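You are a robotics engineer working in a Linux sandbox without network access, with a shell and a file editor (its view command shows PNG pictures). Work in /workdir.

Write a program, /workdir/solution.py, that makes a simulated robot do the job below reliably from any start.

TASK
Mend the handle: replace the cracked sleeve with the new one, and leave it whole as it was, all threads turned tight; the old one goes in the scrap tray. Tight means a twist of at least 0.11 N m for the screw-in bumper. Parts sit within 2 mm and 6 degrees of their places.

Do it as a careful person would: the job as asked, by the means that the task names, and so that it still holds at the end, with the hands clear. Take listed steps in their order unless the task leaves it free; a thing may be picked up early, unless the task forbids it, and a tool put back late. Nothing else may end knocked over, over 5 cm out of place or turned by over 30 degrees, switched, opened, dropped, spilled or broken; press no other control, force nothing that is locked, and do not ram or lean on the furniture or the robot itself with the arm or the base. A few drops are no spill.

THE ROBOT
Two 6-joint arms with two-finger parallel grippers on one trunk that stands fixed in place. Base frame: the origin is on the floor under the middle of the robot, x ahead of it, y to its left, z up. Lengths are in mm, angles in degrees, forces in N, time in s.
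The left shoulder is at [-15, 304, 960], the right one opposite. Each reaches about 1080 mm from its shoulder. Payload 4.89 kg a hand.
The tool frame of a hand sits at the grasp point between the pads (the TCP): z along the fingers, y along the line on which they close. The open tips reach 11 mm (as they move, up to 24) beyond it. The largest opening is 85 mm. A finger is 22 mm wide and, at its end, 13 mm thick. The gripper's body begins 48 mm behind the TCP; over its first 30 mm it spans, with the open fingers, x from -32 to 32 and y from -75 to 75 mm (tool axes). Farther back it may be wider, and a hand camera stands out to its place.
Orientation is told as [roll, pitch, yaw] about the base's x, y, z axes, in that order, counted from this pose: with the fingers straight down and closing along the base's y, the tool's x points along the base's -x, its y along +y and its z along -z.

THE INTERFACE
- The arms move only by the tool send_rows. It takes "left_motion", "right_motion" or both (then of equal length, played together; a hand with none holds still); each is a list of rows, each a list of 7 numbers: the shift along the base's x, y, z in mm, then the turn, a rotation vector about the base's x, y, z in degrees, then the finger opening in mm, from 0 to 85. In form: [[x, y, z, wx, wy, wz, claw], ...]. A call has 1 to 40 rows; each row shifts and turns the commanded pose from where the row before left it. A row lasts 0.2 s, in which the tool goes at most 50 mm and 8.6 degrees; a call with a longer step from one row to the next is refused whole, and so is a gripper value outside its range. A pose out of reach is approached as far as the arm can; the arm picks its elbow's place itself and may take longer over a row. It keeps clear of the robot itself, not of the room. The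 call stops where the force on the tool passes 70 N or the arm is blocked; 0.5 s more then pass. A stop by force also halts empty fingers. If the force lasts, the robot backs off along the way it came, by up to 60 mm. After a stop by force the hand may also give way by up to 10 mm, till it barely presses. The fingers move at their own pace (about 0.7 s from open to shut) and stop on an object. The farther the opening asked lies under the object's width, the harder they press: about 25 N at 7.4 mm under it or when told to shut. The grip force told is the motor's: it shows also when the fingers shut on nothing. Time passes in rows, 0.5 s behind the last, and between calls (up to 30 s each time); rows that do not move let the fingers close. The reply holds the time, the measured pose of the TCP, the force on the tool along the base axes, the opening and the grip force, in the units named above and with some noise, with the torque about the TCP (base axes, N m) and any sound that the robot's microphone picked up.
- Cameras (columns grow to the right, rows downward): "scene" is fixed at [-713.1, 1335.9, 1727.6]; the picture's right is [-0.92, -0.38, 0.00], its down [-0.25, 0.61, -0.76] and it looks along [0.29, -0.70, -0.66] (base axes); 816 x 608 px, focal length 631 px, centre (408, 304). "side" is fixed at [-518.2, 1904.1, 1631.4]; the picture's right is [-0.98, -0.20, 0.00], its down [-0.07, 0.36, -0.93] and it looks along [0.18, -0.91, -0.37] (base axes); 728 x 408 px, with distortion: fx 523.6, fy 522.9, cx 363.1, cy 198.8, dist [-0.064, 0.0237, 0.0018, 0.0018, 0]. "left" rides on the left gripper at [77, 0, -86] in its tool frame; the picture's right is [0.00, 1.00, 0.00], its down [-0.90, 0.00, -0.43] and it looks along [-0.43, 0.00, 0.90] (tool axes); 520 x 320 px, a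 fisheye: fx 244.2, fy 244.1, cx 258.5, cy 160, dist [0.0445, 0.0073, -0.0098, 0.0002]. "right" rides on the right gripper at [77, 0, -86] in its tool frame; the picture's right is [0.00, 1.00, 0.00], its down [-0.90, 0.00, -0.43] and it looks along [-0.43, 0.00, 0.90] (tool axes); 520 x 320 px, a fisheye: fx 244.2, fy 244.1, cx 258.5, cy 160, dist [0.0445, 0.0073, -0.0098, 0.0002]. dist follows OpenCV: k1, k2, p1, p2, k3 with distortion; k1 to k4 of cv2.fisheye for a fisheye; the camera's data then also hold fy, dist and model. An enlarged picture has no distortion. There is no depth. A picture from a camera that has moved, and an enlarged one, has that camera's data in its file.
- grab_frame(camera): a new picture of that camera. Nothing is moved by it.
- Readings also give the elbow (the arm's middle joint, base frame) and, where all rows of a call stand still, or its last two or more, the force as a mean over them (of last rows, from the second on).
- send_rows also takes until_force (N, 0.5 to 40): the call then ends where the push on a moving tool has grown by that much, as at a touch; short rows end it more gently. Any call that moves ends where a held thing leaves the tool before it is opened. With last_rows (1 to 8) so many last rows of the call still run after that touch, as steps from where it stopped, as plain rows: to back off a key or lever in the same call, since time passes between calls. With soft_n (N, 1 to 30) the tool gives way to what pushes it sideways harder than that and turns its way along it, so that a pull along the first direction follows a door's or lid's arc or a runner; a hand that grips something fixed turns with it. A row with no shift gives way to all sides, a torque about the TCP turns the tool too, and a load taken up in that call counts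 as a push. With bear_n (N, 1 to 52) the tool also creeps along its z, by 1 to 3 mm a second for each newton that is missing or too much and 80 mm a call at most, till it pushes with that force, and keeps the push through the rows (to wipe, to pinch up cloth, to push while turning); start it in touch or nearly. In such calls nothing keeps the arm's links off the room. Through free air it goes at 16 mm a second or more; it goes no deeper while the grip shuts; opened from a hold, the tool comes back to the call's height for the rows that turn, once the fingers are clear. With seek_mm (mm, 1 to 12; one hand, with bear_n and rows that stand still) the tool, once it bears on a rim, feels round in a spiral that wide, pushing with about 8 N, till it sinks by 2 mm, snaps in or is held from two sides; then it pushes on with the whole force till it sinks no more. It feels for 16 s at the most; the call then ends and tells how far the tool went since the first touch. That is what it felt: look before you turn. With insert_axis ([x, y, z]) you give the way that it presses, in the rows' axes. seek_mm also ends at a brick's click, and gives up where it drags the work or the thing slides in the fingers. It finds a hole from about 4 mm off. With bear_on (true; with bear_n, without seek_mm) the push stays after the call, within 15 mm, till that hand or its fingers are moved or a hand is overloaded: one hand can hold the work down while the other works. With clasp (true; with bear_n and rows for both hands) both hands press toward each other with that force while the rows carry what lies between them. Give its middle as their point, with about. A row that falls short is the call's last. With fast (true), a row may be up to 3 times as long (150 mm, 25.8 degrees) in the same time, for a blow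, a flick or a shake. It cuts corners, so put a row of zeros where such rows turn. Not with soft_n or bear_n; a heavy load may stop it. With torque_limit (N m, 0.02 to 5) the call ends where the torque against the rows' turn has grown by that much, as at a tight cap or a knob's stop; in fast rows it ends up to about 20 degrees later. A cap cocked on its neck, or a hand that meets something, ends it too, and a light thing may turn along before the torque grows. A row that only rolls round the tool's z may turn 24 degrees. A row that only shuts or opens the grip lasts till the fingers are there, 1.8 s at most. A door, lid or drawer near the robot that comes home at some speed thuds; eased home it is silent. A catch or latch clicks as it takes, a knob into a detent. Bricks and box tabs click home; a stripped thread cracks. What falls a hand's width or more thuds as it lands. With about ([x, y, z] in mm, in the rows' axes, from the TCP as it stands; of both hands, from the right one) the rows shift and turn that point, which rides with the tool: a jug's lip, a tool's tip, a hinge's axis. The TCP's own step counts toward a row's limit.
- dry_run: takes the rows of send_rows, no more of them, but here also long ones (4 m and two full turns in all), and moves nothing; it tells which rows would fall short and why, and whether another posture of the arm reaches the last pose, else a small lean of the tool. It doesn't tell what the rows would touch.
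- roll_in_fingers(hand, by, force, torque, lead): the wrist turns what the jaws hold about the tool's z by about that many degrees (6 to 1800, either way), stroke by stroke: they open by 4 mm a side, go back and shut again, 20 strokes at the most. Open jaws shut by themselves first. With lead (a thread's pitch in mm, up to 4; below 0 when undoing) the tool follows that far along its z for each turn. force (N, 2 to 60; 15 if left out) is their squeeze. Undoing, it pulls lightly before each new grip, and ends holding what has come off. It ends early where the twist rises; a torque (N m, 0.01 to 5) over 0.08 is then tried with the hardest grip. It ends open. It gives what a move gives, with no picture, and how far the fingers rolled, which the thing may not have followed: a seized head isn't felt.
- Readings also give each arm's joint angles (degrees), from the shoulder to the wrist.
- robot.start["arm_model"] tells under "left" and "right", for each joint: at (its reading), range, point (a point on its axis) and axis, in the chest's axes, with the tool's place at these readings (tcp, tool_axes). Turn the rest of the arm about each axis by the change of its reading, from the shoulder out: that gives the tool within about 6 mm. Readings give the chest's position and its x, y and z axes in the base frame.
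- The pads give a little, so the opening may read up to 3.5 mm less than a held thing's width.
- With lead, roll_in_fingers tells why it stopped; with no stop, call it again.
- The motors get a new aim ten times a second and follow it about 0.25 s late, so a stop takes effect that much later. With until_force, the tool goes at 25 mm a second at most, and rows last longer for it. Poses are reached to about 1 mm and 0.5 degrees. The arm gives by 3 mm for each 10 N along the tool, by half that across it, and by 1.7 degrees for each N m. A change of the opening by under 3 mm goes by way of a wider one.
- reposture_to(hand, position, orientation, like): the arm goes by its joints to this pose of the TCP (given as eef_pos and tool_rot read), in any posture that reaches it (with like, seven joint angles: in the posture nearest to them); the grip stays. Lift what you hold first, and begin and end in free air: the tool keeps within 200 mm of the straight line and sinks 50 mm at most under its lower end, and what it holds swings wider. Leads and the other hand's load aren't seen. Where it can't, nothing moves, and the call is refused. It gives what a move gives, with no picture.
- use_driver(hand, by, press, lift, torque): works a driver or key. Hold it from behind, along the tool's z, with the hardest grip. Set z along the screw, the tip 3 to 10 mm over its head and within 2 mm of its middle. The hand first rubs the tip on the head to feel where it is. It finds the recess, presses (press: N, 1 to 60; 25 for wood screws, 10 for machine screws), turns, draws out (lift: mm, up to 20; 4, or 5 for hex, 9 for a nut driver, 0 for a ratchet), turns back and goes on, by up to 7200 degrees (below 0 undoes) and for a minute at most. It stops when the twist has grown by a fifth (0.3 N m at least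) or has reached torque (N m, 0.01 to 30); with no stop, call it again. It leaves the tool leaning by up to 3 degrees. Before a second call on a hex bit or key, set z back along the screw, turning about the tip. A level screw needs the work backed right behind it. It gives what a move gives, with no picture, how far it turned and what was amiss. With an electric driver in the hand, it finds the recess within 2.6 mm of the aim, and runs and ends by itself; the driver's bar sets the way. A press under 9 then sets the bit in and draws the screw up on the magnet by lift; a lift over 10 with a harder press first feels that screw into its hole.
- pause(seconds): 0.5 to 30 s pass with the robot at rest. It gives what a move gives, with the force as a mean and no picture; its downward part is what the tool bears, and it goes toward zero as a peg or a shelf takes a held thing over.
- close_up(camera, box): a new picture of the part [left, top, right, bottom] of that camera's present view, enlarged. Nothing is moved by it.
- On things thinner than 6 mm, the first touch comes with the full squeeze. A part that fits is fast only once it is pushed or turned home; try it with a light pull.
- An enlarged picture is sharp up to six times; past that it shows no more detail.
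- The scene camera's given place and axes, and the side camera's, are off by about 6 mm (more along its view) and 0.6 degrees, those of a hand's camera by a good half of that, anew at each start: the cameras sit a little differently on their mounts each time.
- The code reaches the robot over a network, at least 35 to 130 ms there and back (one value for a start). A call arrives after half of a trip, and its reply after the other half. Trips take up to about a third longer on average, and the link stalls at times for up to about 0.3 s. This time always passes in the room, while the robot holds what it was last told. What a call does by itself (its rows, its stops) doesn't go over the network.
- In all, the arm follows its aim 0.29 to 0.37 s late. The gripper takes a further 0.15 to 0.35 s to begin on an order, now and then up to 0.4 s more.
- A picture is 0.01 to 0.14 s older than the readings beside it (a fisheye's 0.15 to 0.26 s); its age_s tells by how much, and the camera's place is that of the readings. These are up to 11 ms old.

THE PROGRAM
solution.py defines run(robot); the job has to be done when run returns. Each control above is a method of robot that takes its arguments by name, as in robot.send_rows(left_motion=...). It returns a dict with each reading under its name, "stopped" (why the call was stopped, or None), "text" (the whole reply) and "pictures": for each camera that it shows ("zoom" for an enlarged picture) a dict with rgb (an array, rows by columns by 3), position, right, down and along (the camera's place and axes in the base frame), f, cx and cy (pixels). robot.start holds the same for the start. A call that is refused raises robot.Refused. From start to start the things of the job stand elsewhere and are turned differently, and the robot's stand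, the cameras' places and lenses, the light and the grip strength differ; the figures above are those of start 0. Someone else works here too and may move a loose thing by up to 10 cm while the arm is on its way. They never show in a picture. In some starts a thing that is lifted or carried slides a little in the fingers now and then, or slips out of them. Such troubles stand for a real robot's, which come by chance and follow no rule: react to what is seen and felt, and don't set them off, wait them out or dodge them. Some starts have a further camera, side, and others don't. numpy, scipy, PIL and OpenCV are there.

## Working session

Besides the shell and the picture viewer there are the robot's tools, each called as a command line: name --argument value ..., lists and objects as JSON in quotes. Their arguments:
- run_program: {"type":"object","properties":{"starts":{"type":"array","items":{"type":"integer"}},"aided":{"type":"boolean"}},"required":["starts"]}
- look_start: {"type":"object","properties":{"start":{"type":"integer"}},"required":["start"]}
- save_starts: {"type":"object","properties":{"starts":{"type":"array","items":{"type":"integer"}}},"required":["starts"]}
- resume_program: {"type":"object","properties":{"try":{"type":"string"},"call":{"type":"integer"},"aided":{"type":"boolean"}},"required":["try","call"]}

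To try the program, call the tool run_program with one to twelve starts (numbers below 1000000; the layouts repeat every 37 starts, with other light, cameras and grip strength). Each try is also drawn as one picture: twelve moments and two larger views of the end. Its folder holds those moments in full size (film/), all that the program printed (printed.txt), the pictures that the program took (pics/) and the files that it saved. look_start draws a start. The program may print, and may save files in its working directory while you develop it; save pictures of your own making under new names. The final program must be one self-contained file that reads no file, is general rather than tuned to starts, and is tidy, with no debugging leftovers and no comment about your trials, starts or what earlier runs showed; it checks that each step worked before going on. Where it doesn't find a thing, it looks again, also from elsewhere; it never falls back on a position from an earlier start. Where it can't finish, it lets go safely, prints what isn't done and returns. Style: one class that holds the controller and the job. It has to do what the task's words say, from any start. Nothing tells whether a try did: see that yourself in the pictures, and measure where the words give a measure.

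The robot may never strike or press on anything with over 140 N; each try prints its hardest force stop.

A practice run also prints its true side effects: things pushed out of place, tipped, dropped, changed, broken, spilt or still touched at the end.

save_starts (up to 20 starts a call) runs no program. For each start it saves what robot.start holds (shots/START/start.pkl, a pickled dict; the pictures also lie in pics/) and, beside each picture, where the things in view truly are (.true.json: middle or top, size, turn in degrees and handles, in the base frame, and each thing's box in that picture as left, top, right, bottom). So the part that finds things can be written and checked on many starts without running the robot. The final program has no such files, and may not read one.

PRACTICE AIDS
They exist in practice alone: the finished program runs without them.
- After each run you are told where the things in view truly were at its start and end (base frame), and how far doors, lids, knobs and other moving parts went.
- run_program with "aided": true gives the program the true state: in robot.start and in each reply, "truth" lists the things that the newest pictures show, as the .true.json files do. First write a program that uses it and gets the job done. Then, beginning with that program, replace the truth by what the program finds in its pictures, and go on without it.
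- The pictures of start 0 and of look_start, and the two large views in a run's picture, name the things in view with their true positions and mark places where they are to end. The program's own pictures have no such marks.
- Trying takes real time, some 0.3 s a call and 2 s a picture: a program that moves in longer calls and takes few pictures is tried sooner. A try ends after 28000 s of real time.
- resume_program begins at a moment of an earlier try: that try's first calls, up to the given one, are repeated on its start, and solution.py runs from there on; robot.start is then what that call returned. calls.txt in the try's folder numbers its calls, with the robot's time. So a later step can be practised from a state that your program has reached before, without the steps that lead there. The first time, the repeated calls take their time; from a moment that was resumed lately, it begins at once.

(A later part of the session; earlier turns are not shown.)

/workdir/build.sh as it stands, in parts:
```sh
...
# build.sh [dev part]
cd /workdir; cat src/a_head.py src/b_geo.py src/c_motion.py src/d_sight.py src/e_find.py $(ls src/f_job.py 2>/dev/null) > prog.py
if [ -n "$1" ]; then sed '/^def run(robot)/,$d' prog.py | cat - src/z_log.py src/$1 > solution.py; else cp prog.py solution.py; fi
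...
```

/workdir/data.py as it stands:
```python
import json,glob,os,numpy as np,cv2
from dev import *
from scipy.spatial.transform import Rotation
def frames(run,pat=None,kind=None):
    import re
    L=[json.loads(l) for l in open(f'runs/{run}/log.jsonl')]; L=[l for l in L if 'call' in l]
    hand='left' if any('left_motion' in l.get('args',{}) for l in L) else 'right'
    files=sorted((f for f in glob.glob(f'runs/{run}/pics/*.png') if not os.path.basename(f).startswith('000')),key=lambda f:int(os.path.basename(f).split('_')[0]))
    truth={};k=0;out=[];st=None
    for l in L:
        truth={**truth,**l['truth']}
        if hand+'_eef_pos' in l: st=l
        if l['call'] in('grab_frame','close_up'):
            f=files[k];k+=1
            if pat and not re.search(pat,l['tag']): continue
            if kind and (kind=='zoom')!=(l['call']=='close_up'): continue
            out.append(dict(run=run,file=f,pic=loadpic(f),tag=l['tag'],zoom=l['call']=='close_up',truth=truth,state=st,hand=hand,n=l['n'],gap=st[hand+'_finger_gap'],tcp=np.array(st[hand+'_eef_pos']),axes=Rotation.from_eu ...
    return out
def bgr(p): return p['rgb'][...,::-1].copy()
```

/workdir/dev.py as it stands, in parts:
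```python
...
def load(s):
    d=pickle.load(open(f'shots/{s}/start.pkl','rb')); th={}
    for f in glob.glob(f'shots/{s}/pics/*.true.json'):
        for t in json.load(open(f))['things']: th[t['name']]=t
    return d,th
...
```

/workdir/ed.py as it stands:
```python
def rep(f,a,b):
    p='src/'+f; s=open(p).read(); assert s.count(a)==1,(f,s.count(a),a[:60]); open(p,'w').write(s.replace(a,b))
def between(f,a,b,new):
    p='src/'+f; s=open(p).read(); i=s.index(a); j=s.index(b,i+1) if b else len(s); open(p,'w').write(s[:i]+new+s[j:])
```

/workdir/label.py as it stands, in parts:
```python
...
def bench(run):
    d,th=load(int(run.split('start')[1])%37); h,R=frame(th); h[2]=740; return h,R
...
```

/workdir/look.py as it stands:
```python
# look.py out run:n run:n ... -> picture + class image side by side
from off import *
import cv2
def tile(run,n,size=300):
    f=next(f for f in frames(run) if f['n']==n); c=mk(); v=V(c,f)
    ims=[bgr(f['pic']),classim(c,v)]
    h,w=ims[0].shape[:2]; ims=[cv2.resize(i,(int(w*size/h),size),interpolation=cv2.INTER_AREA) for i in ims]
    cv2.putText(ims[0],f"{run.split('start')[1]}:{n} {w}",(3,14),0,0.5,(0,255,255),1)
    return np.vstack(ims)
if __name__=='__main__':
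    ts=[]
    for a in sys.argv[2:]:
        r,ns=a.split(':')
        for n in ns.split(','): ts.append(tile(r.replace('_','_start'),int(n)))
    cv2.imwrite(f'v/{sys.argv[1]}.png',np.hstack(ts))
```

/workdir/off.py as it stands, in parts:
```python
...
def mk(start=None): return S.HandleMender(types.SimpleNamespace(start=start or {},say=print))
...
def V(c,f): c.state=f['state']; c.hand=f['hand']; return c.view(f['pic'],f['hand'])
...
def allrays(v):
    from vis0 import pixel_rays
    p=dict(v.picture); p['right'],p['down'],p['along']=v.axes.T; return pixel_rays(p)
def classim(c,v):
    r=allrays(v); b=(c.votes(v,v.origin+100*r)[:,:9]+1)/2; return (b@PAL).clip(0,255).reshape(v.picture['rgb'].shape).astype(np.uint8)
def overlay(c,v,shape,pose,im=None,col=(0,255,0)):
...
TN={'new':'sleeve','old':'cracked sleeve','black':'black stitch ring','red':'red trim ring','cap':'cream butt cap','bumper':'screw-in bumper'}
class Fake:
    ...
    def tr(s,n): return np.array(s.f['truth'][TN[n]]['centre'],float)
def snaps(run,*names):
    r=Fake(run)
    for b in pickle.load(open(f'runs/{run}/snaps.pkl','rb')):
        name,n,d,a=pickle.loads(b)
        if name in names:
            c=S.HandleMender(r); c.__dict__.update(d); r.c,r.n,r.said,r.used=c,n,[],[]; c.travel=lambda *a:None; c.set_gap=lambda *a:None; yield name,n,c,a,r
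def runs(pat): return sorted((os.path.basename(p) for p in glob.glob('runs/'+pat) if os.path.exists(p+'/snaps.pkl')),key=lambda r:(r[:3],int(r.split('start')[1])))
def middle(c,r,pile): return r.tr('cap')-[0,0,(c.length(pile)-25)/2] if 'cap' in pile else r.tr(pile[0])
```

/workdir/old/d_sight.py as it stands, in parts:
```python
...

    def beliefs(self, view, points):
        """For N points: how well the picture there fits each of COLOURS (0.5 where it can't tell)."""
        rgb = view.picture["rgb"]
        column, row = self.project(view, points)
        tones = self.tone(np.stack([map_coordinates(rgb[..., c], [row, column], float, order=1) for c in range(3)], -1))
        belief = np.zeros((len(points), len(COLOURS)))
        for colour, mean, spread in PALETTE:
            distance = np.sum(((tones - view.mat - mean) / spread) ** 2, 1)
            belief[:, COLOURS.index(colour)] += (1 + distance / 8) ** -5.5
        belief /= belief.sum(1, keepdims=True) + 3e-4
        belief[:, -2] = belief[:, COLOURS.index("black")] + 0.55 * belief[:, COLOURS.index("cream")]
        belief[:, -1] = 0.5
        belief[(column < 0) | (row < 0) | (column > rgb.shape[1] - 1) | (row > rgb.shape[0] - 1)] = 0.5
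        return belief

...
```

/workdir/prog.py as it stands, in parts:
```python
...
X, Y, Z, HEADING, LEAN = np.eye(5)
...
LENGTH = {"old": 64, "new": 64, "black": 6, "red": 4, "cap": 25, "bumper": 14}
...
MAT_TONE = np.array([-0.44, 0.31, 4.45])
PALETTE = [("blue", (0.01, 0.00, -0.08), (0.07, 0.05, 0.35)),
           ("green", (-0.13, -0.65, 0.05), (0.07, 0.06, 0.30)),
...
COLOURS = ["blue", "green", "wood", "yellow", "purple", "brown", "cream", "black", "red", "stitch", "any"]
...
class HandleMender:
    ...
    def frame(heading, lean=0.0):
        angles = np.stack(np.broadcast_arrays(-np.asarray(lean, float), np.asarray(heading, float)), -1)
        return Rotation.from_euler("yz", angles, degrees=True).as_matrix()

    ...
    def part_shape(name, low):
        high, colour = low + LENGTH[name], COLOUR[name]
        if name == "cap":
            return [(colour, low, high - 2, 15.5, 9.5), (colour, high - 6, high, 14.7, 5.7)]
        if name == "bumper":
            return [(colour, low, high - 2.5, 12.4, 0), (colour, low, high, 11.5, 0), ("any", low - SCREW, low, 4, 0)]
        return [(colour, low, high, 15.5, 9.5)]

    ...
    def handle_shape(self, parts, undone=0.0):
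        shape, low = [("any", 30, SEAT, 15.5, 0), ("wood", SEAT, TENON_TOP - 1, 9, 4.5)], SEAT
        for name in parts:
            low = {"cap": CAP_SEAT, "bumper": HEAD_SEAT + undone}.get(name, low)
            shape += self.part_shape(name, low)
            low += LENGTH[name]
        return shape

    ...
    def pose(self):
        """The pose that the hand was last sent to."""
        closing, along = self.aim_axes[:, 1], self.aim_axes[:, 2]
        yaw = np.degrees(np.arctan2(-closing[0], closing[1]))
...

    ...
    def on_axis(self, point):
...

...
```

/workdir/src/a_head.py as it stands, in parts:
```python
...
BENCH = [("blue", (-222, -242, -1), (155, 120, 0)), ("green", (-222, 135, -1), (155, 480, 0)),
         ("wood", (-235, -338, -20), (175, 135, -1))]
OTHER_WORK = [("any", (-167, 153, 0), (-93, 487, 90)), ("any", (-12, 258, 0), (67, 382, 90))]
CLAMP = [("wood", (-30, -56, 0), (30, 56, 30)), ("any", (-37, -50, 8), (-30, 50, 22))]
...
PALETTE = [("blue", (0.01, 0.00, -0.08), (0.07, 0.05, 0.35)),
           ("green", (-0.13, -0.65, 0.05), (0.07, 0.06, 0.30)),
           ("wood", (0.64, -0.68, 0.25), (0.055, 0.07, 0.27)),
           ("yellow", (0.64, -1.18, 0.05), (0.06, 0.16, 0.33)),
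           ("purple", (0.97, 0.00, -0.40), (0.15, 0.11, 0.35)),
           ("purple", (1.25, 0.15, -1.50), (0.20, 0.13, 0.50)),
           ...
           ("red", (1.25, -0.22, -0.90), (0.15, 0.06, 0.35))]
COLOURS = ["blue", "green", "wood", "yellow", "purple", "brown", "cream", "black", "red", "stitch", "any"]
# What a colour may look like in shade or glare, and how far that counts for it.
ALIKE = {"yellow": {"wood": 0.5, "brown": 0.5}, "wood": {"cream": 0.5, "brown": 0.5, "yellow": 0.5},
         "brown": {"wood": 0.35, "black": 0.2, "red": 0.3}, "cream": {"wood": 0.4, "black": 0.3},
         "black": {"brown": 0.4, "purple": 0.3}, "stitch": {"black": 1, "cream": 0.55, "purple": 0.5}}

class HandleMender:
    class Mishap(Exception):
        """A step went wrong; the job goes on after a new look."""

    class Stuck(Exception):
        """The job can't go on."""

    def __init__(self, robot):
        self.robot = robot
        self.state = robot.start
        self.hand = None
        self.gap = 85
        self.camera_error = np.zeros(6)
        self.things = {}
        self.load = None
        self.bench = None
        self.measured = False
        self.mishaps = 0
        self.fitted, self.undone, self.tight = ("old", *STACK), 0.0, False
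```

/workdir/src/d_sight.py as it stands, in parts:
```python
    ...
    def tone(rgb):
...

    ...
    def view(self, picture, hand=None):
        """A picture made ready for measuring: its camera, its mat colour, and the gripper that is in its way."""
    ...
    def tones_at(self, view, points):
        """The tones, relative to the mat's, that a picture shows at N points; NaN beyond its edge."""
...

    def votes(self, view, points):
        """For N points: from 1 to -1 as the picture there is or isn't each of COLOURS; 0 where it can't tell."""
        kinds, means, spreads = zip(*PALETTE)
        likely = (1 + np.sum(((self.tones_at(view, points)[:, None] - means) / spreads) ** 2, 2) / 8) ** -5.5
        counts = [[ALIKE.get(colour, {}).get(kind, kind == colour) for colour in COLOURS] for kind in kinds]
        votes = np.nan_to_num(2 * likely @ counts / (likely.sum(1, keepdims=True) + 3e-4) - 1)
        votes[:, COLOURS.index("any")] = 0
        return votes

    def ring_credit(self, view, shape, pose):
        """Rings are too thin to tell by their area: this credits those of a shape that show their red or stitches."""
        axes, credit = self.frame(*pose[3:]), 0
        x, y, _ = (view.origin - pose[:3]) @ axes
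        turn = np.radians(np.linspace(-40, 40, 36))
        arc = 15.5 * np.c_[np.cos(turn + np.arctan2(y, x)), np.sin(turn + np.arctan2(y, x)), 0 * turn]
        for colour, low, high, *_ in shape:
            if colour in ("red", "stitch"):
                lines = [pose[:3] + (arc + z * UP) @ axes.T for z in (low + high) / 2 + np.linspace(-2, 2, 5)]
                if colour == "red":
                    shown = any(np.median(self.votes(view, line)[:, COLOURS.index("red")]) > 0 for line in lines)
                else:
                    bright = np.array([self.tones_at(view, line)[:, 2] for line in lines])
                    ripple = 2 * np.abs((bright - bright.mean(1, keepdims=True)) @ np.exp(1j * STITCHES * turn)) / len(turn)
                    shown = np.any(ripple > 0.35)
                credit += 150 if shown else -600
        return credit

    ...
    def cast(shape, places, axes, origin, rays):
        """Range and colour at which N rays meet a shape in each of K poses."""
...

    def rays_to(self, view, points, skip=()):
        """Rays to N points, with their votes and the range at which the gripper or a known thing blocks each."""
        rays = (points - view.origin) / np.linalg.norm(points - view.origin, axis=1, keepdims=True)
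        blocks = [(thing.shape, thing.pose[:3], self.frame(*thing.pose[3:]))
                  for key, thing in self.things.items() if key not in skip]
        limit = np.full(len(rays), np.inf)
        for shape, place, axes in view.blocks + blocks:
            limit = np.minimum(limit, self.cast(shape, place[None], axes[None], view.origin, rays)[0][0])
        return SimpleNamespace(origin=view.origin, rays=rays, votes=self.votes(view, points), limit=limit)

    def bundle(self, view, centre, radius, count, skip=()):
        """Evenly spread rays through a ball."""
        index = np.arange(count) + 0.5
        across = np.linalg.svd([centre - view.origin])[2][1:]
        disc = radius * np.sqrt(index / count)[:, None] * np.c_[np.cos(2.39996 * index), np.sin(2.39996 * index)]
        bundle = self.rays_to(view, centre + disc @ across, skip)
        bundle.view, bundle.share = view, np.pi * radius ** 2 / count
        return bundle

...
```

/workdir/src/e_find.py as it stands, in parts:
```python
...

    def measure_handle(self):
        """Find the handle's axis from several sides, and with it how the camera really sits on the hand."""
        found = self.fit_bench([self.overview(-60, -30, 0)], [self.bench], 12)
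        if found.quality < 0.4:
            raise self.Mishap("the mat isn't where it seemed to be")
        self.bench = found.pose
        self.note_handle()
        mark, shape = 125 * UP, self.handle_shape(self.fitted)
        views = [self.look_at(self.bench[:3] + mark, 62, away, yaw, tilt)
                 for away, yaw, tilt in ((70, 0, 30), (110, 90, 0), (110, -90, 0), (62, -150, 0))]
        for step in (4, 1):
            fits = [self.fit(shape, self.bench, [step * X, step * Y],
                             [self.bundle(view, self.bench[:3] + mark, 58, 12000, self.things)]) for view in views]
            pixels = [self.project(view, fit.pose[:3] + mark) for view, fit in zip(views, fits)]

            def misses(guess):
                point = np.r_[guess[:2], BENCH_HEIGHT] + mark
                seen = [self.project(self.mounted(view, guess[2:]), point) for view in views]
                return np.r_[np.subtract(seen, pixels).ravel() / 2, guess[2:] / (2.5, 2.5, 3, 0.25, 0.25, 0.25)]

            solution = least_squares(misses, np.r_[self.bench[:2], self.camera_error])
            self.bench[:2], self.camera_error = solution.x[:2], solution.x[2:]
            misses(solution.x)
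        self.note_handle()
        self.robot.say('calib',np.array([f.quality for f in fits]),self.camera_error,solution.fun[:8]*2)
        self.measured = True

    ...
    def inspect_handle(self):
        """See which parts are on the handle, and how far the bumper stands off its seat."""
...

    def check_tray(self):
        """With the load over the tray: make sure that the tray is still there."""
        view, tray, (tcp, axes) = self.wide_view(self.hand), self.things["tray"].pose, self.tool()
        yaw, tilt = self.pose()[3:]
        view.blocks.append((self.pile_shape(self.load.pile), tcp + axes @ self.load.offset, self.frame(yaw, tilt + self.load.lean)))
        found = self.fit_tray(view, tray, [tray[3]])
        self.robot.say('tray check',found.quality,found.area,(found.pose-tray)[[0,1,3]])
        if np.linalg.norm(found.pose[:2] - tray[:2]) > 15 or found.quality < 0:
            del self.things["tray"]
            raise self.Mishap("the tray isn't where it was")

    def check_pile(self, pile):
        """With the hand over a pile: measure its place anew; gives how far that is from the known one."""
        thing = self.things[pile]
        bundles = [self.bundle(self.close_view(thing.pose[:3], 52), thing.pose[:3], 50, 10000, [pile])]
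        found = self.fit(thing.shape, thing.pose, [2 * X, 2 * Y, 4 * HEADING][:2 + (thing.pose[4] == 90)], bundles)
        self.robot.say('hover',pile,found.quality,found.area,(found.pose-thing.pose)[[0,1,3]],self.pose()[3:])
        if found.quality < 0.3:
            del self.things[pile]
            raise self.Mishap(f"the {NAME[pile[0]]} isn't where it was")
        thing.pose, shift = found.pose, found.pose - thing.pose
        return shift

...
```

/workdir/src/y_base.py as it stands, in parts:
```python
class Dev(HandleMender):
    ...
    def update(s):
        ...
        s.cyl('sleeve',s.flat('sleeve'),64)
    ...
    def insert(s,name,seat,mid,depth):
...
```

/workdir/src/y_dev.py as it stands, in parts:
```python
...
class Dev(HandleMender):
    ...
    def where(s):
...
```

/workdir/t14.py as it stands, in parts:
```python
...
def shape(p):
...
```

View /workdir/v/a.png

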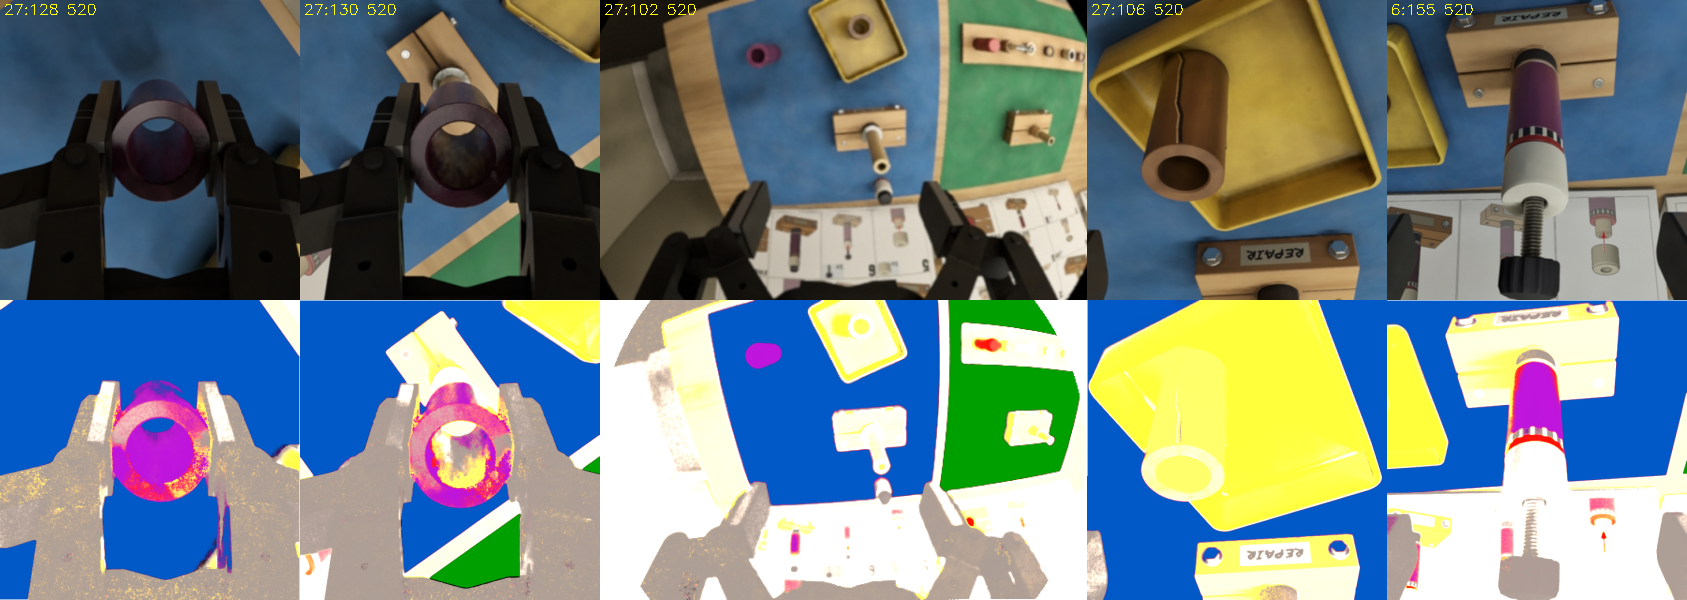

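```bash
cd /workdir && python showlog.py 018_start6 . cb 143-158 | cut -c1-260; cat > lab2.py <<'EOF'
# labelled tones from aided runs
from off import *
from scipy.ndimage import minimum_filter,maximum_filter
from vis0 import pixel_rays
def last_snap(run):
    r=Fake(run); name,n,d,a=pickle.loads(pickle.load(open(f'runs/{run}/snaps.pkl','rb'))[-1]); c=S.HandleMender(r); c.__dict__.update(d); return c,r
def scene(c,f):
    T=f['truth']; out=[(S.BENCH+S.OTHER_WORK+S.CLAMP+c.handle_shape(())+[('any',(160,-900,-5),(900,900,3))],c.bench)]
    t=T.get('scrap tray')
    if t: out.append((S.TRAY,np.r_[t.get('top',t.get('centre'))[:2],740,t['yaw'],0]))
    for n,tn in TN.items():
        t=T.get(tn)
        if t is None:
            if n in('black','red') and 'cream butt cap' in T: out.append(([('any',-25,-12,17,0)],np.r_[T['cream butt cap']['centre'],0,0]))
            continue
        p=np.r_[t['centre'],0,0]
        if t.get('tilt',0)>4 and n not in('bumper',) and not(t['tilt']>176): out.append(([('any',-25,25,42,0)],p))
        elif t.get('tilt',0)>4 and n=='bumper': out.append(([('any',-25,25,32,0)],p))
        else: out.append((c.part_shape(n,11 if n=='bumper' else -S.LENGTH[n]/2),p))
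    return out
def labels(c,f,k=3):
    v=V(c,f); H,W=f['pic']['rgb'].shape[:2]; r=allrays(v).reshape(H,W,3)[::k,::k]; h,w=r.shape[:2]; r=r.reshape(-1,3)
    best=np.full(len(r),np.inf); lab=np.full(len(r),-1); who=np.full(len(r),-1)
    for i,(sh,p,A) in enumerate([(sh,p[:3],c.frame(*p[3:])) for sh,p in scene(c,f)]+v.blocks):
        t,l=c.cast(sh,p[None],A[None],v.origin,r); m=t[0]<best; best[m]=t[0][m]; lab[m]=l[0][m]; who[m]=i
    lab=lab.reshape(h,w); px=f['pic']['f']/(np.median(best[np.isfinite(best)]) if not f['zoom'] else 190)/k
    e=int(max(1,round(px*(1.3 if f['zoom'] else 3.5))))*2+1
    ok=(minimum_filter(lab,e)==maximum_filter(lab,e))&(lab>=0)&(lab<9)
    red=(lab==8)&(minimum_filter(lab,3)==8); ok|=red&f['zoom']
    if not f['zoom']:
        ok&=(r@v.axes[:,2]>np.cos(0.95)).reshape(h,w)
    return v,np.where(ok,lab,-1),f['pic']['rgb'][::k,::k]
if __name__=='__main__':
    rng=np.random.default_rng(0); out=[]
    for run in runs(sys.argv[1]):
        c,r=last_snap(run); first=None
        for f in r.fs:
            if not f['truth']: continue
            v,lab,rgb=labels(c,f)
            if first is None: first=v.mat
            for l in range(9):
                px=rgb[lab==l]
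                if len(px)>3:
                    px=px[rng.permutation(len(px))[:120]]; out.append((run,f['n'],f['zoom'],f['tag'],l,px,v.mat,first))
        print(run,first,end=' ',flush=True)
    pickle.dump(out,open(f'tones_{sys.argv[1][:3]}.pkl','wb'))
EOF
time python lab2.py '018*'; python -c "import torch" ; python -c "import sklearn"
```

```text
143 lift [5,-0.32,0.29,33.19,0,0,-0,22] t284 p 615.1,-338.8,809.7 y-5 F 0.1,-0.1,0.5 T-0.02 g30.8/17.6 |c 612,-339,809 |b 612,-339,811 y150
144 lift clos box=[156, 112, 362, 318] |c 612,-339,809 |b 612,-339,811 y150
  # 144 load ('black', 'red', 'cap', 'bumper') [463, 484, 501] 0.56 -3.38 loose 492.26 -3.5 [1.88, -0.0]
  # 144 ERR load black before [-3.63, 0.48, 0.52] after [-3.61, 0.48, 3.89] tilt 0
145 put_on [9,118.03,-20.93,118.63,-0,0,-0,22] t288 p 733.4,-360.3,928 y-5 F -0.6,0,-0.2 T0.02 g30.8/18 |c 731,-359,927 |b 732,-360,929 y150
146 put_on clos box=[158, 110, 360, 312] |c 731,-359,927 |b 732,-360,929 y150
  # 146 load ('black', 'red', 'cap', 'bumper') [542, 536, 533] 0.63 -0.19 loose 586.0 -1.0 [0.81, -2.5]
  # 146 ERR load black before [-3.05, -1.08, 3.59] after [-3.05, -1.08, 3.78] tilt 0
147 put_on [4,-0.22,0.19,-15.79,-0,-0,0,22] t289 p 732.7,-358.8,911.9 y-5 F -0.3,-0.5,-0.9 T0.02 g30.8/17.7 |c 730,-359,911 |b 731,-359,913 y150
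148 put_on [15,-0.01,-0.26,-38.89,-0,0,0,22] until_force=6 t291 p 733.1,-358.3,901.4 y-5 F -0.3,-0.7,-0.1 T0.02 g30.8/17.5 STOP  7 : the force on the tool ;  |c 729,-359,900 t5 |b 729,-359,904 t3 y150
149 put_on [5,0,0,0,0,0,0,22] bear_n=10 seek_mm=4 insert_axis=[0, 0, -1] t296 p 734.8,-361.6,881.5 y-6 F 1,-1,1.6 T-0.02 g31.3/17.9 STOP  5 : it sank and bears again, or is held from two sides;  ['the right tool went since the first touch: [2.9, -1.4, -19.1]']
150 put_on [5,0,0,-8.24,0.03,0.3,0.36,22] until_force=8 t298 p 734.8,-361.5,881.4 y-6 F 0,-0.3,1 T-0.04 g31.3/17.7 STOP  3 : the force on the tool ;  |c 732,-360,881 t7 |b 731,-360,903 t2 y149
151 put_on [2,0,0,0,0,0,0,47] t299 p 734.8,-361.5,881.5 y-6 F -0.5,-0.3,0 T0.01 g47.6/0 |c 732,-360,877 t6 |b 731,-360,903 t2 y149
152 put_on [6,0,0,49.5,-0,-0,-0,47] t301 p 734.9,-360.8,930.7 y-6 F 1.2,-0.1,-0.1 T0.01 g47.6/0.1 |c 733,-360,873 t3 |b 740,-362,900 t19 y149
153 inspect_handle [2,0,0,0,0,0,0,85] t303 p 734.9,-360.8,930.6 y-6 F 0.5,-1.5,0.1 T0.05 g85.3/0.1 |c 733,-360,873 t3 |b 740,-362,900 t19 y149
154 inspect_handle [5,-28.92,4.02,-3.61,-1.94,-19.7,0.36,85] t304 p 707.1,-356.5,926.6 y-5 F -0.8,0.6,0.3 T-0.04 g85.3/0.1 |c 733,-360,873 t3 |b 740,-362,900 t19 y149
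155 inspect_handle clos box=[163, 61, 354, 252] |c 733,-360,873 t3 |b 740,-362,900 t19 y149
  # 155 inspect ('new', 'black', 'red', 'cap') 0 0.71 [1.25, -0.5]
156 take_stock [5,-27.11,-38.78,83,1.89,19.91,-0,85] t307 p 679.3,-394.3,1009.8 y-5 F -0.6,-0.4,0.6 T0 g85.3/0.1 |c 733,-360,873 t3 |b 740,-362,900 t19 y149
157 take_stock grab |c 733,-360,873 t3 |b 740,-362,900 t19 y149
  # 157 verify tray 0.76 11063.04 [6.0, -1.0]
  # 157 verify ('old',) 0.58 1666.77 [4.0, 0.0]
  # 157 guess bumper [130.0, 15.0, 12.4] [15.0, 90.0] 0.94 603.19
158 examine [9,155.12,61.32,-172.97,-4.47,-19.44,-15,85] t310 p 835.4,-332.4,836.1 y-20 F 0.5,-0.4,-0.1 T0.02 g85.3/0 |c 733,-360,873 t3 |b 740,-362,900 t19 y149
018_start0 [-0.41  0.3   4.74] 018_start3 [-0.4   0.32  4.61] 018_start4 [-0.47  0.32  4.47] 018_start5 [-0.49  0.31  4.12] 018_start6 [-0.46  0.32  4.57] 018_start7 [-0.44  0.32  4.15] 018_start8 [-0.43  0.27  4.56] 018_start9 [-0.5   0.3   4.44] 018_start10 [-0.41  0.33  4.42] 018_start11 [-0.44  0.32  4.43] 018_start12 [-0.41  0.31  4.61] 018_start27 [-0.41  0.26  4.69] 
real	0m35.847s
user	0m59.143s
sys	0m2.881s
Traceback (most recent call last):
  File "<string>", line 1, in <module>
    import torch
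ModuleNotFoundError: No module named 'torch'
Traceback (most recent call last):
  File "<string>", line 1, in <module>
    import sklearn
ModuleNotFoundError: No module named 'sklearn'
```

```bash
cd /workdir
cat > pal.py <<'EOF'
from off import *
D=sum((pickle.load(open(p,'rb')) for p in sorted(glob.glob('tones_*.pkl'))),[])
c=mk(); N=S.COLOURS[:9]
def build(ref):
    T=np.concatenate([c.tone(d[5])-(d[6] if ref=='own' else d[7]) for d in D]); L=np.concatenate([[d[4]]*len(d[5]) for d in D]); R=np.concatenate([[hash(d[0])%3]*len(d[5]) for d in D]); return T,L,R
def lik(T,M,Sg): return (1+np.sum(((T[:,None]-M)/Sg)**2,2)/8)**-5.5
def em(X,k,rng,it=40):
    M=X[rng.choice(len(X),k)]; Sg=np.tile(X.std(0),(k,1)); w=np.ones(k)/k
    for _ in range(it):
        q=np.sum(((X[:,None]-M)/Sg)**2,2); p=w*(1+q/8)**-5.5/Sg.prod(1); r=p/p.sum(1,keepdims=True); u=r*11/(8+q)
        w=r.mean(0); M=(u.T@X)/u.sum(0)[:,None]; Sg=np.sqrt(np.einsum('nk,nkd->kd',u,(X[:,None]-M)**2)/r.sum(0)[:,None]+np.array([.02,.02,.08])**2)
    return M,Sg,w,np.log(p.sum(1)).mean()
def conf(T,L,kinds,M,Sg,w,eps):
    p=lik(T,M,Sg)*w; P=p@np.eye(9)[kinds]/(p.sum(1,keepdims=True)+eps); return np.array([P[L==l].mean(0) for l in range(9)])
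if __name__=='__main__':
  for ref in('own','first'):
    T,L,R=build(ref); print(ref,np.bincount(L))
    k0,m0,s0=zip(*S.PALETTE); C=conf(T,L,[N.index(k) for k in k0],np.array(m0),np.array(s0),1,3e-4); print('old',np.diag(C))
    rng=np.random.default_rng(0)
    for K in(2,4):
        kinds=[];Ms=[];Ss=[];ws=[]
        for l in range(9):
            X=T[L==l]; X=X[rng.permutation(len(X))[:5000]]; M,Sg,w,_=max((em(X,K,rng) for _ in range(2)),key=lambda r:r[3]); kinds+=[l]*K; Ms+=[M]; Ss+=[Sg]; ws+=[w/Sg.prod(1)]
        C=conf(T,L,kinds,np.vstack(Ms),np.vstack(Ss),np.concatenate(ws),0.1); print(K,np.diag(C))
    print(C)
EOF
time python pal.py
```

```text
own [64920 25067 55923 40633 23869 25933 27159 24747 10645]
old [0.99 0.93 0.74 0.8  0.91 0.85 0.86 0.92 0.64]
2 [0.99 0.95 0.83 0.89 0.86 0.85 0.87 0.93 0.72]
4 [0.99 0.94 0.86 0.91 0.89 0.88 0.88 0.92 0.75]
[[0.99 0.   0.   0.   0.   0.   0.   0.   0.  ]
 [0.   0.94 0.04 0.01 0.   0.   0.   0.   0.  ]
 [0.01 0.02 0.86 0.01 0.   0.07 0.02 0.   0.  ]
 [0.01 0.   0.03 0.91 0.   0.01 0.02 0.01 0.  ]
 [0.01 0.   0.01 0.   0.89 0.01 0.   0.   0.07]
 [0.   0.   0.08 0.01 0.   0.88 0.01 0.01 0.01]
 [0.   0.   0.01 0.   0.   0.   0.88 0.07 0.03]
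 [0.   0.   0.   0.   0.   0.   0.05 0.92 0.02]
 [0.01 0.   0.01 0.01 0.08 0.02 0.07 0.05 0.75]]
first [64920 25067 55923 40633 23869 25933 27159 24747 10645]
old [0.99 0.93 0.72 0.79 0.91 0.86 0.85 0.92 0.64]
2 [0.99 0.95 0.82 0.89 0.88 0.85 0.85 0.91 0.72]
4 [0.99 0.94 0.85 0.91 0.89 0.87 0.88 0.91 0.75]
[[0.99 0.   0.   0.   0.   0.   0.   0.   0.  ]
 [0.   0.94 0.04 0.01 0.   0.   0.   0.   0.  ]
 [0.01 0.02 0.85 0.01 0.   0.08 0.02 0.   0.  ]
 [0.01 0.   0.03 0.91 0.   0.01 0.02 0.01 0.  ]
 [0.   0.   0.01 0.   0.89 0.01 0.   0.01 0.07]
 [0.   0.   0.08 0.01 0.   0.87 0.   0.01 0.01]
 [0.   0.   0.01 0.   0.   0.   0.88 0.08 0.02]
 [0.   0.   0.   0.   0.   0.   0.06 0.91 0.02]
 [0.01 0.   0.01 0.01 0.08 0.02 0.07 0.05 0.75]]
real	0m14.563s
user	0m9.301s
sys	0m6.202s
```

```bash
cd /workdir && cat > pal2.py <<'EOF'
from pal import *
from scipy.optimize import minimize
T,L,R=build('own'); rng=np.random.default_rng(0)
def worst(kinds,M,Sg,eps):
    acc={l:[] for l in range(9)}
    for d in D:
        if len(d[5])<25: continue
        p=lik(c.tone(d[5])-d[6],M,Sg); P=(p@np.eye(9)[kinds]/(p.sum(1,keepdims=True)+eps)).mean(0); acc[d[4]].append(P[d[4]])
    for q in(2,10,50): print(' q',q,np.array([np.percentile(acc[l],q) for l in range(9)]))
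k0,m0,s0=zip(*S.PALETTE); print(N); worst([N.index(k) for k in k0],np.array(m0),np.array(s0),3e-4)
K=[1,1,3,3,3,3,3,2,2]; kinds=[];Ms=[];Ss=[]
for l in range(9):
    X=T[L==l]; X=X[rng.permutation(len(X))[:5000]]; M,Sg,w,_=max((em(X,K[l],rng) for _ in range(4)),key=lambda r:r[3]); kinds+=[l]*K[l]; Ms+=[M]; Ss+=[Sg]
M0,S0=np.vstack(Ms),np.vstack(Ss); kinds=np.array(kinds); print('em'); worst(kinds,M0,S0,3e-4)
idx=np.concatenate([rng.permutation(np.flatnonzero(L==l))[:6000 if l!=8 else 2500] for l in range(9)]); X,Y=T[idx].astype(float),L[idx]
X=X+rng.normal(0,1,X.shape)*(0.015,0.015,0.08)
own=kinds[None]==Y[:,None]
def loss(x):
    M,ls=x.reshape(2,-1,3); Sg=np.exp(ls); z=(X[:,None]-M)/Sg; q=(z**2).sum(2); p=(1+q/8)**-5.5; tot=p.sum(1)+3e-4; a=(p*own).sum(1); P=a/tot
    f=-np.log(P+0.03).mean(); dp=-(1/(P+0.03))[:,None]*(own/tot[:,None]-(a/tot**2)[:,None])/len(X); dq=dp*p*(-5.5/8)/(1+q/8)
    gM=np.einsum('nk,nkd->kd',dq,-2*z/Sg); gs=np.einsum('nk,nkd->kd',dq,-2*z**2)
    lam=0.004; f+=lam*(((M-M0)/S0)**2).sum()+lam*((ls-np.log(S0))**2).sum(); gM+=2*lam*(M-M0)/S0**2; gs+=2*lam*(ls-np.log(S0))
    return f,np.r_[gM.ravel(),gs.ravel()]
r=minimize(loss,np.r_[M0.ravel(),np.log(S0).ravel()],jac=True,method='L-BFGS-B',options=dict(maxiter=150)); M,ls=r.x.reshape(2,-1,3); Sg=np.exp(ls); M=M.round(2); Sg=np.maximum(Sg.round(2),.03)
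print('disc',r.fun); worst(kinds,M,Sg,3e-4)
o=np.lexsort((-M[:,2],kinds))
txt=',\n           '.join('("%s", (%.2f, %.2f, %.2f), (%.2f, %.2f, %.2f))'%(N[kinds[i]],*M[i],*Sg[i]) for i in o); open('pal.txt','w').write('PALETTE = ['+txt+']\n'); print(txt.replace(' ',''))
EOF
time python pal2.py
```

```text
['blue', 'green', 'wood', 'yellow', 'purple', 'brown', 'cream', 'black', 'red']
 q 2 [0.94 0.36 0.12 0.15 0.4  0.51 0.22 0.62 0.04]
 q 10 [0.99 0.73 0.6  0.51 0.73 0.75 0.63 0.86 0.26]
 q 50 [1.   1.   0.78 0.87 0.96 0.89 0.93 0.94 0.68]
em
 q 2 [0.54 0.24 0.54 0.23 0.17 0.26 0.2  0.12 0.09]
 q 10 [0.65 0.59 0.8  0.44 0.53 0.34 0.24 0.23 0.31]
 q 50 [0.74 0.89 0.89 0.74 0.82 0.5  0.5  0.38 0.74]
disc 0.21980129276600618
 q 2 [0.91 0.37 0.24 0.23 0.51 0.7  0.63 0.57 0.1 ]
 q 10 [0.96 0.75 0.73 0.79 0.85 0.82 0.7  0.77 0.35]
 q 50 [0.99 1.   0.87 0.95 0.96 0.9  0.94 0.91 0.77]
("blue",(0.00,-0.00,-0.03),(0.05,0.04,0.26)),
("green",(-0.11,-0.64,0.03),(0.18,0.04,0.17)),
("wood",(0.62,-0.61,0.41),(0.03,0.04,0.17)),
("wood",(0.67,-0.71,0.12),(0.03,0.04,0.26)),
("wood",(0.46,-0.75,-0.52),(0.12,0.11,0.21)),
("yellow",(0.59,-1.01,0.20),(0.03,0.12,0.26)),
("yellow",(0.67,-1.30,-0.26),(0.05,0.15,0.31)),
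("yellow",(0.20,-0.39,-0.45),(0.07,0.11,0.32)),
("purple",(0.88,-0.12,-0.37),(0.10,0.11,0.43)),
("purple",(1.05,0.07,-0.39),(0.07,0.07,0.23)),
("purple",(0.89,0.17,-1.01),(0.29,0.06,0.37)),
("brown",(0.70,-0.53,-0.42),(0.04,0.06,0.42)),
("brown",(0.78,-0.68,-0.52),(0.03,0.07,0.24)),
("brown",(0.83,-0.93,-0.84),(0.04,0.14,0.36)),
("cream",(0.48,-0.41,0.46),(0.03,0.04,0.31)),
("cream",(0.38,-0.26,-0.22),(0.05,0.03,0.18)),
("cream",(0.52,-0.50,-0.34),(0.03,0.05,0.27)),
("black",(0.46,-0.35,-0.59),(0.04,0.04,0.27)),
("black",(0.48,-0.32,-1.37),(0.05,0.07,0.37)),
("red",(1.02,-0.37,0.05),(0.18,0.04,0.33)),
("red",(1.39,-0.25,-0.72),(0.28,0.09,0.32))
real	0m27.227s
user	0m36.311s
sys	0m8.167s
```

```bash
cd /workdir && cp -r src old/src_018 && cat > /tmp/p1.py <<'EOF'
import sys; sys.path.insert(0,'/workdir')
from ed import *
between('a_head.py','PALETTE = [','class HandleMender',open('pal.txt').read().replace('-0.00','0.00')+'''COLOURS = ["blue", "green", "wood", "yellow", "purple", "brown", "cream", "black", "red", "stitch", "any"]


''')
rep('a_head.py','OTHER_WORK = [','BACKDROP = [("cream", (175, -338, -1), (900, 480, 0))]\nOTHER_WORK = [')
between('d_sight.py','    def votes(self','    def ring_credit','''    def beliefs(self, view, points):
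        """For N points: how likely the picture shows each of COLOURS there; NaN beyond its edge."""
        kinds, means, spreads = zip(*PALETTE)
        likely = (1 + np.sum(((self.tones_at(view, points)[:, None] - means) / spreads) ** 2, 2) / 8) ** -5.5
        counts = [[kind == colour or colour == "stitch" and kind in ("black", "cream") for colour in COLOURS]
                  for kind in kinds]
        return likely @ counts / (likely.sum(1, keepdims=True) + 3e-4)

''')
rep('d_sight.py','np.median(self.votes(view, line)[:, COLOURS.index("red")]) > 0 for','np.median(self.beliefs(view, line)[:, COLOURS.index("red")]) > 0.5 for')
between('d_sight.py','    def rays_to(self','    def bundle(','''    def rays_to(self, view, points, skip=()):
        """Rays to N points, each with the range of the first known thing on it, and a vote for each of COLOURS:
        from 1 to -1 as the picture shows that colour or the known thing's."""
        rays = (points - view.origin) / np.linalg.norm(points - view.origin, axis=1, keepdims=True)
        known = [(thing.shape + (BENCH + BACKDROP) * (key == "fixtures"), thing.pose[:3], self.frame(*thing.pose[3:]))
                 for key, thing in self.things.items() if key not in skip]
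        limit, behind = np.full(len(rays), np.inf), np.full(len(rays), ANY)
        for shape, place, axes in view.blocks + known:
            (ranges,), (colours,) = self.cast(shape, place[None], axes[None], view.origin, rays)
            limit, behind = np.minimum(limit, ranges), np.where(ranges < limit, colours, behind)
        beliefs = self.beliefs(view, points)
        against = np.take_along_axis(beliefs, behind[:, None], 1)
        beliefs[:, ANY] = 0.5
        votes = beliefs - np.where(behind[:, None] == ANY, 1 - beliefs, against)
        return SimpleNamespace(origin=view.origin, rays=rays, limit=limit, votes=np.nan_to_num(votes))

''')
rep('a_head.py','"stitch", "any"]\n','"stitch", "any"]\nANY = COLOURS.index("any")\n')
rep('e_find.py','58, 12000, self.things)]','58, 12000, ["handle"])]')
EOF
python /tmp/p1.py && ./build.sh y_dev.py && sed -i 's/b=(c.votes(v,v.origin+100\*r)\[:,:9\]+1)\/2/b=np.nan_to_num(c.beliefs(v,v.origin+100*r)[:,:9])/' off.py && cat > rp.py <<'EOF'
# replay vision on recorded runs: rp.py runs what
from off import *
pat,what=sys.argv[1:3]; E=[]
for run in runs(pat):
    out=[]
    if what=='handle':
        for name,n,c,a,r in snaps(run,'measure_handle'):
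            try: c.measure_handle(); e=c.bench[:2]-r.tr('old')[:2]; E.append(e); out.append((e,r.said[-1][5:32]))
            except Exception as x: out.append(repr(x))
    if what=='inspect':
        for name,n,c,a,r in snaps(run,'inspect_handle'):
            c.inspect_handle(); true=tuple(k for k in S.LENGTH if TN[k] in r.f['truth'] and c.on_axis(r.tr(k)))
            u=r.tr('bumper')[2]-874.5 if 'bumper' in true else 0
            ok=set(true)<=set(c.fitted) and all(k in true or TN[k] not in r.f['truth'] for k in c.fitted)
            out.append('%s%d:%s'%('' if ok else 'BAD%s'%n+str(c.fitted)+str(true),len(c.fitted),r.said[-1].split(')')[1].split()[1])+('/%.1f'%(c.undone-u) if 'bumper' in true else ''))
    if what=='hover':
        for name,n,c,a,r in snaps(run,'check_pile'):
            pile=a[0]; before=c.things[pile].pose.copy()
            try: c.check_pile(pile); t=middle(c,r,pile); e=(c.things[pile].pose[:3]-t)[:2]@c.frame(c.pose()[3])[:2,:2]; E.append(e); out.append('%s %s q%s'%(pile[0],e.round(1),r.said[-1].split(')')[1].split()[0]))
            except c.Mishap: out.append('FAIL %d %s'%(n,r.said[-1][:60]))
    if what=='tray':
        for name,n,c,a,r in snaps(run,'check_tray'):
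            try: c.check_tray()
            except c.Mishap: pass
            out.append(r.said[-1][10:])
    print(run[9:],*out)
if E: print('mean',np.mean(E,0),'sd',np.std(E,0),'max',np.abs(E).max(0))
EOF
(python rp.py '018*' handle > /tmp/a.txt &  python rp.py '018*' inspect > /tmp/b.txt; wait); cat /tmp/a.txt /tmp/b.txt; python rp.py '018*' hover | cut -c1-300
```

```text
0 (array([-0.06, -0.16]), ' [0.84, 0.75, 0.84, 0.85] [')
3 (array([ 1.27, -0.89]), ' [0.88, 0.84, 0.81, 0.84] [')
4 (array([-0.34,  0.4 ]), ' [0.87, 0.79, 0.74, 0.8] [-')
5 (array([-1.28,  0.16]), ' [0.9, 0.8, 0.75, 0.84] [-1')
6 (array([0.16, 0.22]), ' [0.85, 0.74, 0.83, 0.83] [')
7 (array([-0.26, -0.32]), ' [0.88, 0.77, 0.72, 0.81] [')
8 (array([-0.24, -0.28]), ' [0.85, 0.81, 0.78, 0.83] [')
9 (array([-0.31, -0.04]), ' [0.85, 0.69, 0.75, 0.77] [')
10 (array([0.74, 0.23]), ' [0.84, 0.69, 0.76, 0.76] [')
11 (array([ 0.25, -0.52]), ' [0.88, 0.74, 0.82, 0.83] [')
12 (array([ 0.57, -0.22]), ' [0.82, 0.76, 0.82, 0.81] [')
27 (array([-1.3 , -0.46]), ' [0.8, 0.75, 0.78, 0.74] [-')
mean [-0.07 -0.16] sd [0.72 0.36] max [1.3  0.89]
0 5:0.82/-0.2 1:0.68 0:0.51 1:0.72 5:0.8/0.0 5:0.81/-1.0
3 5:0.87/-1.0 1:0.76 0:0.62 1:0.82 5:0.9/0.5 5:0.89/-1.2
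4 5:0.83/-1.8 1:0.74 0:0.66 1:0.78 5:0.86/-0.8 5:0.85/-2.2
5 5:0.83/2.0 1:0.83 0:0.7 1:0.84 5:0.89/2.5 5:0.84/1.8
6 5:0.84/-1.0 1:0.74 0:0.64 1:0.76 BAD152('new', 'black', 'red', 'cap')('new', 'black', 'red', 'cap', 'bumper')4:0.82/-25.5 5:0.76/-0.2 5:0.77/-0.8
7 5:0.87/-0.2 1:0.79 0:0.65 1:0.81 5:0.88/0.0 5:0.88/-1.2
8 5:0.82/-2.0 1:0.72 0:0.62 1:0.79 5:0.87/0.2 5:0.87/-1.5
9 5:0.81/-2.2 1:0.74 0:0.65 1:0.77 5:0.81/-1.0 5:0.82/-2.8
10 5:0.82/-2.0 1:0.74 0:0.6 1:0.76 5:0.81/-0.2 5:0.83/-1.8
11 5:0.85/0.8 1:0.77 0:0.6 1:0.81 1:0.69 1:0.79 1:0.6 1:0.81 1:0.81 1:0.69 1:0.82 1:0.6 1:0.82
12 5:0.82/-1.5 1:0.76 0:0.61 1:0.76 5:0.84/0.2 5:0.81/-1.8
27 5:0.81/-1.8 1:0.7 0:0.57 0:0.6 0:0.59 0:0.57 0:0.59 0:0.43 0:0.58 0:0.57 0:0.57 0:0.6 0:0.41 0:0.58
0 new [-1.8 -1.1] q0.98 black [-1.3  0.4] q0.82
3 new [0.5 0.7] q0.89 black [1.4 1.6] q0.89
4 new [-0.1  0.9] q0.94 black [-1.2 -0.1] q0.83
5 new [-0.6 -0.3] q0.99 black [ 0.5 -0.7] q0.83
6 new [ 1.1 -0.6] q0.87 black [1.3 1.2] q0.86
7 new [ 0.3 -0.4] q0.84 black [ 1.  -0.3] q0.86
8 new [-1.1 -0.3] q0.96 black [ 0.4 -0.6] q0.83
9 new [-0.1 -0.4] q0.92 black [-0.1 -0.4] q0.76
10 new [-0.6  0.5] q0.93 black [1.6 0.7] q0.82
11 new [1.7 0.9] q0.98 black [0.5 0.2] q0.9 black [ 0.4 -0.6] q0.89 black [ 1.8 -0.1] q0.9 black [-0.1 -1.2] q0.9 black [1.5 0.1] q0.9
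12 new [-0.4  0.3] q0.92 black [0.  0.5] q0.87
27 new [-1.  1.] q0.93 new [ 0.6 -0.4] q0.89 new [-1.5  0.6] q0.84 new [-1.3  1.8] q0.84 new [-2.   1.5] q0.82 new [-2.5  1.7] q0.82 new [-0.7  0.8] q0.83 new [-2.1  2. ] q0.8 new [-0.8  2.1] q0.83 new [-1.   1.3] q0.82 new [-1.2  2.9] q0.83 new [-1.2  1.1] q0.83
mean [-0.21  0.45] sd [1.14 0.95] max [2.55 2.85]
```

```bash
cd /workdir && python showlog.py 018_start27 XXX "" 165-190 | grep -v "verify\|guess" | cut -c1-200; python rp.py '018*' tray | tr '\n' ' '
```

```text
  # 165 inspect () 0 0.55 [2.0, 2.5]
  # 170 hover ('new',) 0.27 1419.21 [-1.0, -1.5, 0.0] [84.29, -10.0]
  # 170 MISHAP pick_up the new sleeve isn't where it was tcp [-1.0, -137.0, 108.0] 65.2 new[0, -141, 32]/180 old[-169, -32, 36]/0 black[121, 20, 3]/0 red[121, 20, 8]/0 cap[121, 20, 22]/0 bumper[121, 2
  # 173 inspect () 0 0.36 [6.0, 4.0]
  # 177 examine new ('new',) [-0.67, -141.17, 32.0] [0.0, 0.0] 1762.02 1921.67
  # 179 examine old ('old',) [-166.01, -32.35, 36.0] [0.0, 0.0] 1218.7 1532.41
  # 181 examine old ('old',) [-152.99, -33.72, 19.5] [-1.5, 90.0] 1277.02 1627.52
  # 183 examine old ('old',) [-164.97, -31.34, 36.0] [0.0, 0.0] 1208.24 1514.79
  # 185 examine old ('old',) [-153.44, -34.72, 19.5] [-4.5, 90.0] 1262.53 1634.57
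  # 187 examine old ('old',) [-168.01, -32.42, 36.0] [0.0, 0.0] 1244.87 1587.01
  # 189 examine old ('old',) [-153.5, -33.26, 19.5] [-1.5, 90.0] 1243.0 1602.86
0  0.59 5276.89 [-2.0, -9.0, 7.0] 3  0.88 10418.8 [0.0, 2.0, 0.0] 4  0.94 10197.9 [1.0, -1.0, 3.0] 5  0.86 10197.9 [-2.0, 3.0, 1.0] 6  0.74 10332.89 [0.0, -8.0, -1.0] 7  0.85 9608.86 [0.0, 0.0, -1.0] 8  0.91 11388.27 [1.0, 0.0, 1.0] 9  0.86 11069.21 [0.0, -2.0, -1.0] 10  0.86 10357.44 [-2.0, 2.0, 0.0] 11  0.92 10872.86 [-3.0, 2.0, 1.0] 12  0.83 8528.93 [0.0, -3.0, 3.0] 27  0.89 10369.71 [-1.0, 1.0, 1.0] 
```

```bash
cd /workdir && python showlog.py 018_start27 . o 84-99 | grep -v "^  #" | cut -c1-220;  python showlog.py 018_start0 . o 88-99 | grep -v "^  #" | cut -c1-220
```

```text
84 lift [2,0,0,0,0,0,0,47] t186 p 729.9,-359.3,913.2 y-6 F -0.2,-0.3,0 T0.01 g47.4/0.2 |o 733,-360,818
85 lift [27,0.96,-0.57,-73.1,-0,0,0,47] until_force=8 t192 p 730.8,-360.1,843.7 y-6 F -0.5,0.8,0.4 T0.05 g47.4/0 |o 733,-360,818
86 lift [3,0.28,-0.09,-3.81,-0,-0,-0,47] t193 p 730.4,-360.2,838.2 y-6 F -0.2,-0.3,-0.6 T0.03 g47.4/0 |o 733,-360,818
87 lift [2,0,0,0,0,0,0,22] t196 p 730.4,-359.9,838.2 y-6 F -0.2,2.7,1.8 T0.04 g31.1/42.5 |o 733,-360,818
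88 lift [6,0.4,-0.06,11.94,0,-0,0,22] until_force=15 t198 p 731,-359.6,849.6 y-6 F -3.2,0.5,-1.3 T0 g31.1/43.1 |o 733,-360,829
89 lift [11,0,0,99,-0,-0,0,22] t200 p 733.1,-360.8,949.9 y-6 F 0.3,-0.5,-0.1 T0.01 g31.1/42.9 |o 734,-361,929 t1
90 lift clos box=[162, 107, 349, 294] |o 734,-361,929 t1
91 set_down [9,-151.99,-6.4,-110.07,0,-0,-0,22] t204 p 582.4,-366.6,838.5 y-6 F -0.4,-0.4,0.1 T-0.02 g31.1/42.8 |o 584,-366,818 t1
92 set_down clos box=[164, 105, 348, 289] |o 584,-366,818 t1
93 set_down grab |o 584,-366,818 t1
94 set_down [3,-0.67,-0.1,-15.73,-0,0,0,22] t205 p 580.9,-367,824 y-6 F 0.5,0.1,0.1 T-0.01 g31.1/43.3 |o 583,-367,803 t1
95 set_down [15,-0.22,0.02,-37.22,0,0,-0,22] until_force=3 t208 p 579.1,-366.8,797.5 y-6 F -0.5,0.3,0.3 T0 g31.1/42.7 STOP  12 : the force on the tool ;  |o 581,-367,776 t1
96 set_down [2,0,0,0,0,0,0,47] t210 p 579.1,-366.3,796.1 y-6 F 0.4,-0.2,0.2 T-0.02 g47.1/0.1 |o 580,-367,776
97 set_down [6,0,0,60,-0,0,-0,47] t212 p 580.5,-367.8,857.4 y-6 F -0.1,0.4,-0.4 T-0.01 g47.1/0 |o 580,-367,776
98 inspect_handle [2,0,0,0,0,0,0,85] t214 p 580.5,-367.7,857.4 y-6 F 0,-0.2,-0.3 T0.01 g85.1/0 |o 580,-367,776
99 inspect_handle [7,124.7,9.51,69.93,-2.03,-20,0.19,85] t216 p 701.8,-358.2,926.8 y-6 F -0.1,-0.1,0.2 T-0.02 g85.1/0 |o 580,-367,776
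88 lift [3,-0.67,-0.44,-3.6,0,0,0,47] t196 p 733.7,-308.8,838.2 y-2 F 0,-0.9,0 T0 g47.1/0 |o 733,-310,818
89 lift [2,0,0,0,0,0,0,22] t198 p 732.2,-309.3,837.9 y-2 F -0.3,-0.1,0.1 T-0.01 g31/24.2 |o 733,-310,818
90 lift [6,0.08,-0.5,11.99,0,0,0,22] until_force=15 t200 p 733.2,-308.7,850.9 y-2 F -0.1,0.3,-0.4 T0.01 g31/24.2 |o 733,-310,830
91 lift [11,-0.07,-0.41,98.73,0,0,0,22] t203 p 732.5,-310.7,948.6 y-2 F -0.8,0.2,-0.3 T0.02 g31/24.2 |o 733,-311,928
92 lift clos box=[166, 123, 352, 309] |o 733,-311,928
93 set_down [11,30.2,-142.05,-84.68,-5.85,10.96,60,22] t206 p 762,-451.7,865.7 y58 F 1,-1,0.5 T0.04 g31/24.3 |o 760,-456,846 t13
94 set_down clos box=[182, 144, 336, 298] |o 760,-456,846 t13
95 set_down grab |o 760,-456,846 t13
96 set_down [4,0.36,-0.11,-42.07,0,-0,-0,22] t209 p 763,-450.8,823.7 y58 F 0.4,-0.4,-0.4 T0 g31/24.8 |o 760,-455,803 t13
97 set_down [15,0.02,-0.43,-37.34,0,-0,-0,22] until_force=3 t211 p 763.7,-452.1,798.2 y58 F 0.5,-0.2,1.3 T-0.01 g31/24.7 STOP  11 : the force on the tool ;  |o 761,-457,779 t13
98 set_down [2,0,0,0,0,0,0,47] t213 p 765.4,-452.4,797.6 y58 F 0.6,0.5,0.4 T-0.02 g47.2/0 |o 755,-468,776
99 set_down [6,0,0,60,-0.04,-0.07,0,47] t215 p 764.9,-451.1,857.4 y58 F -0.5,0.1,-0.2 T0.02 g47.2/0.1 |o 755,-468,776
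```

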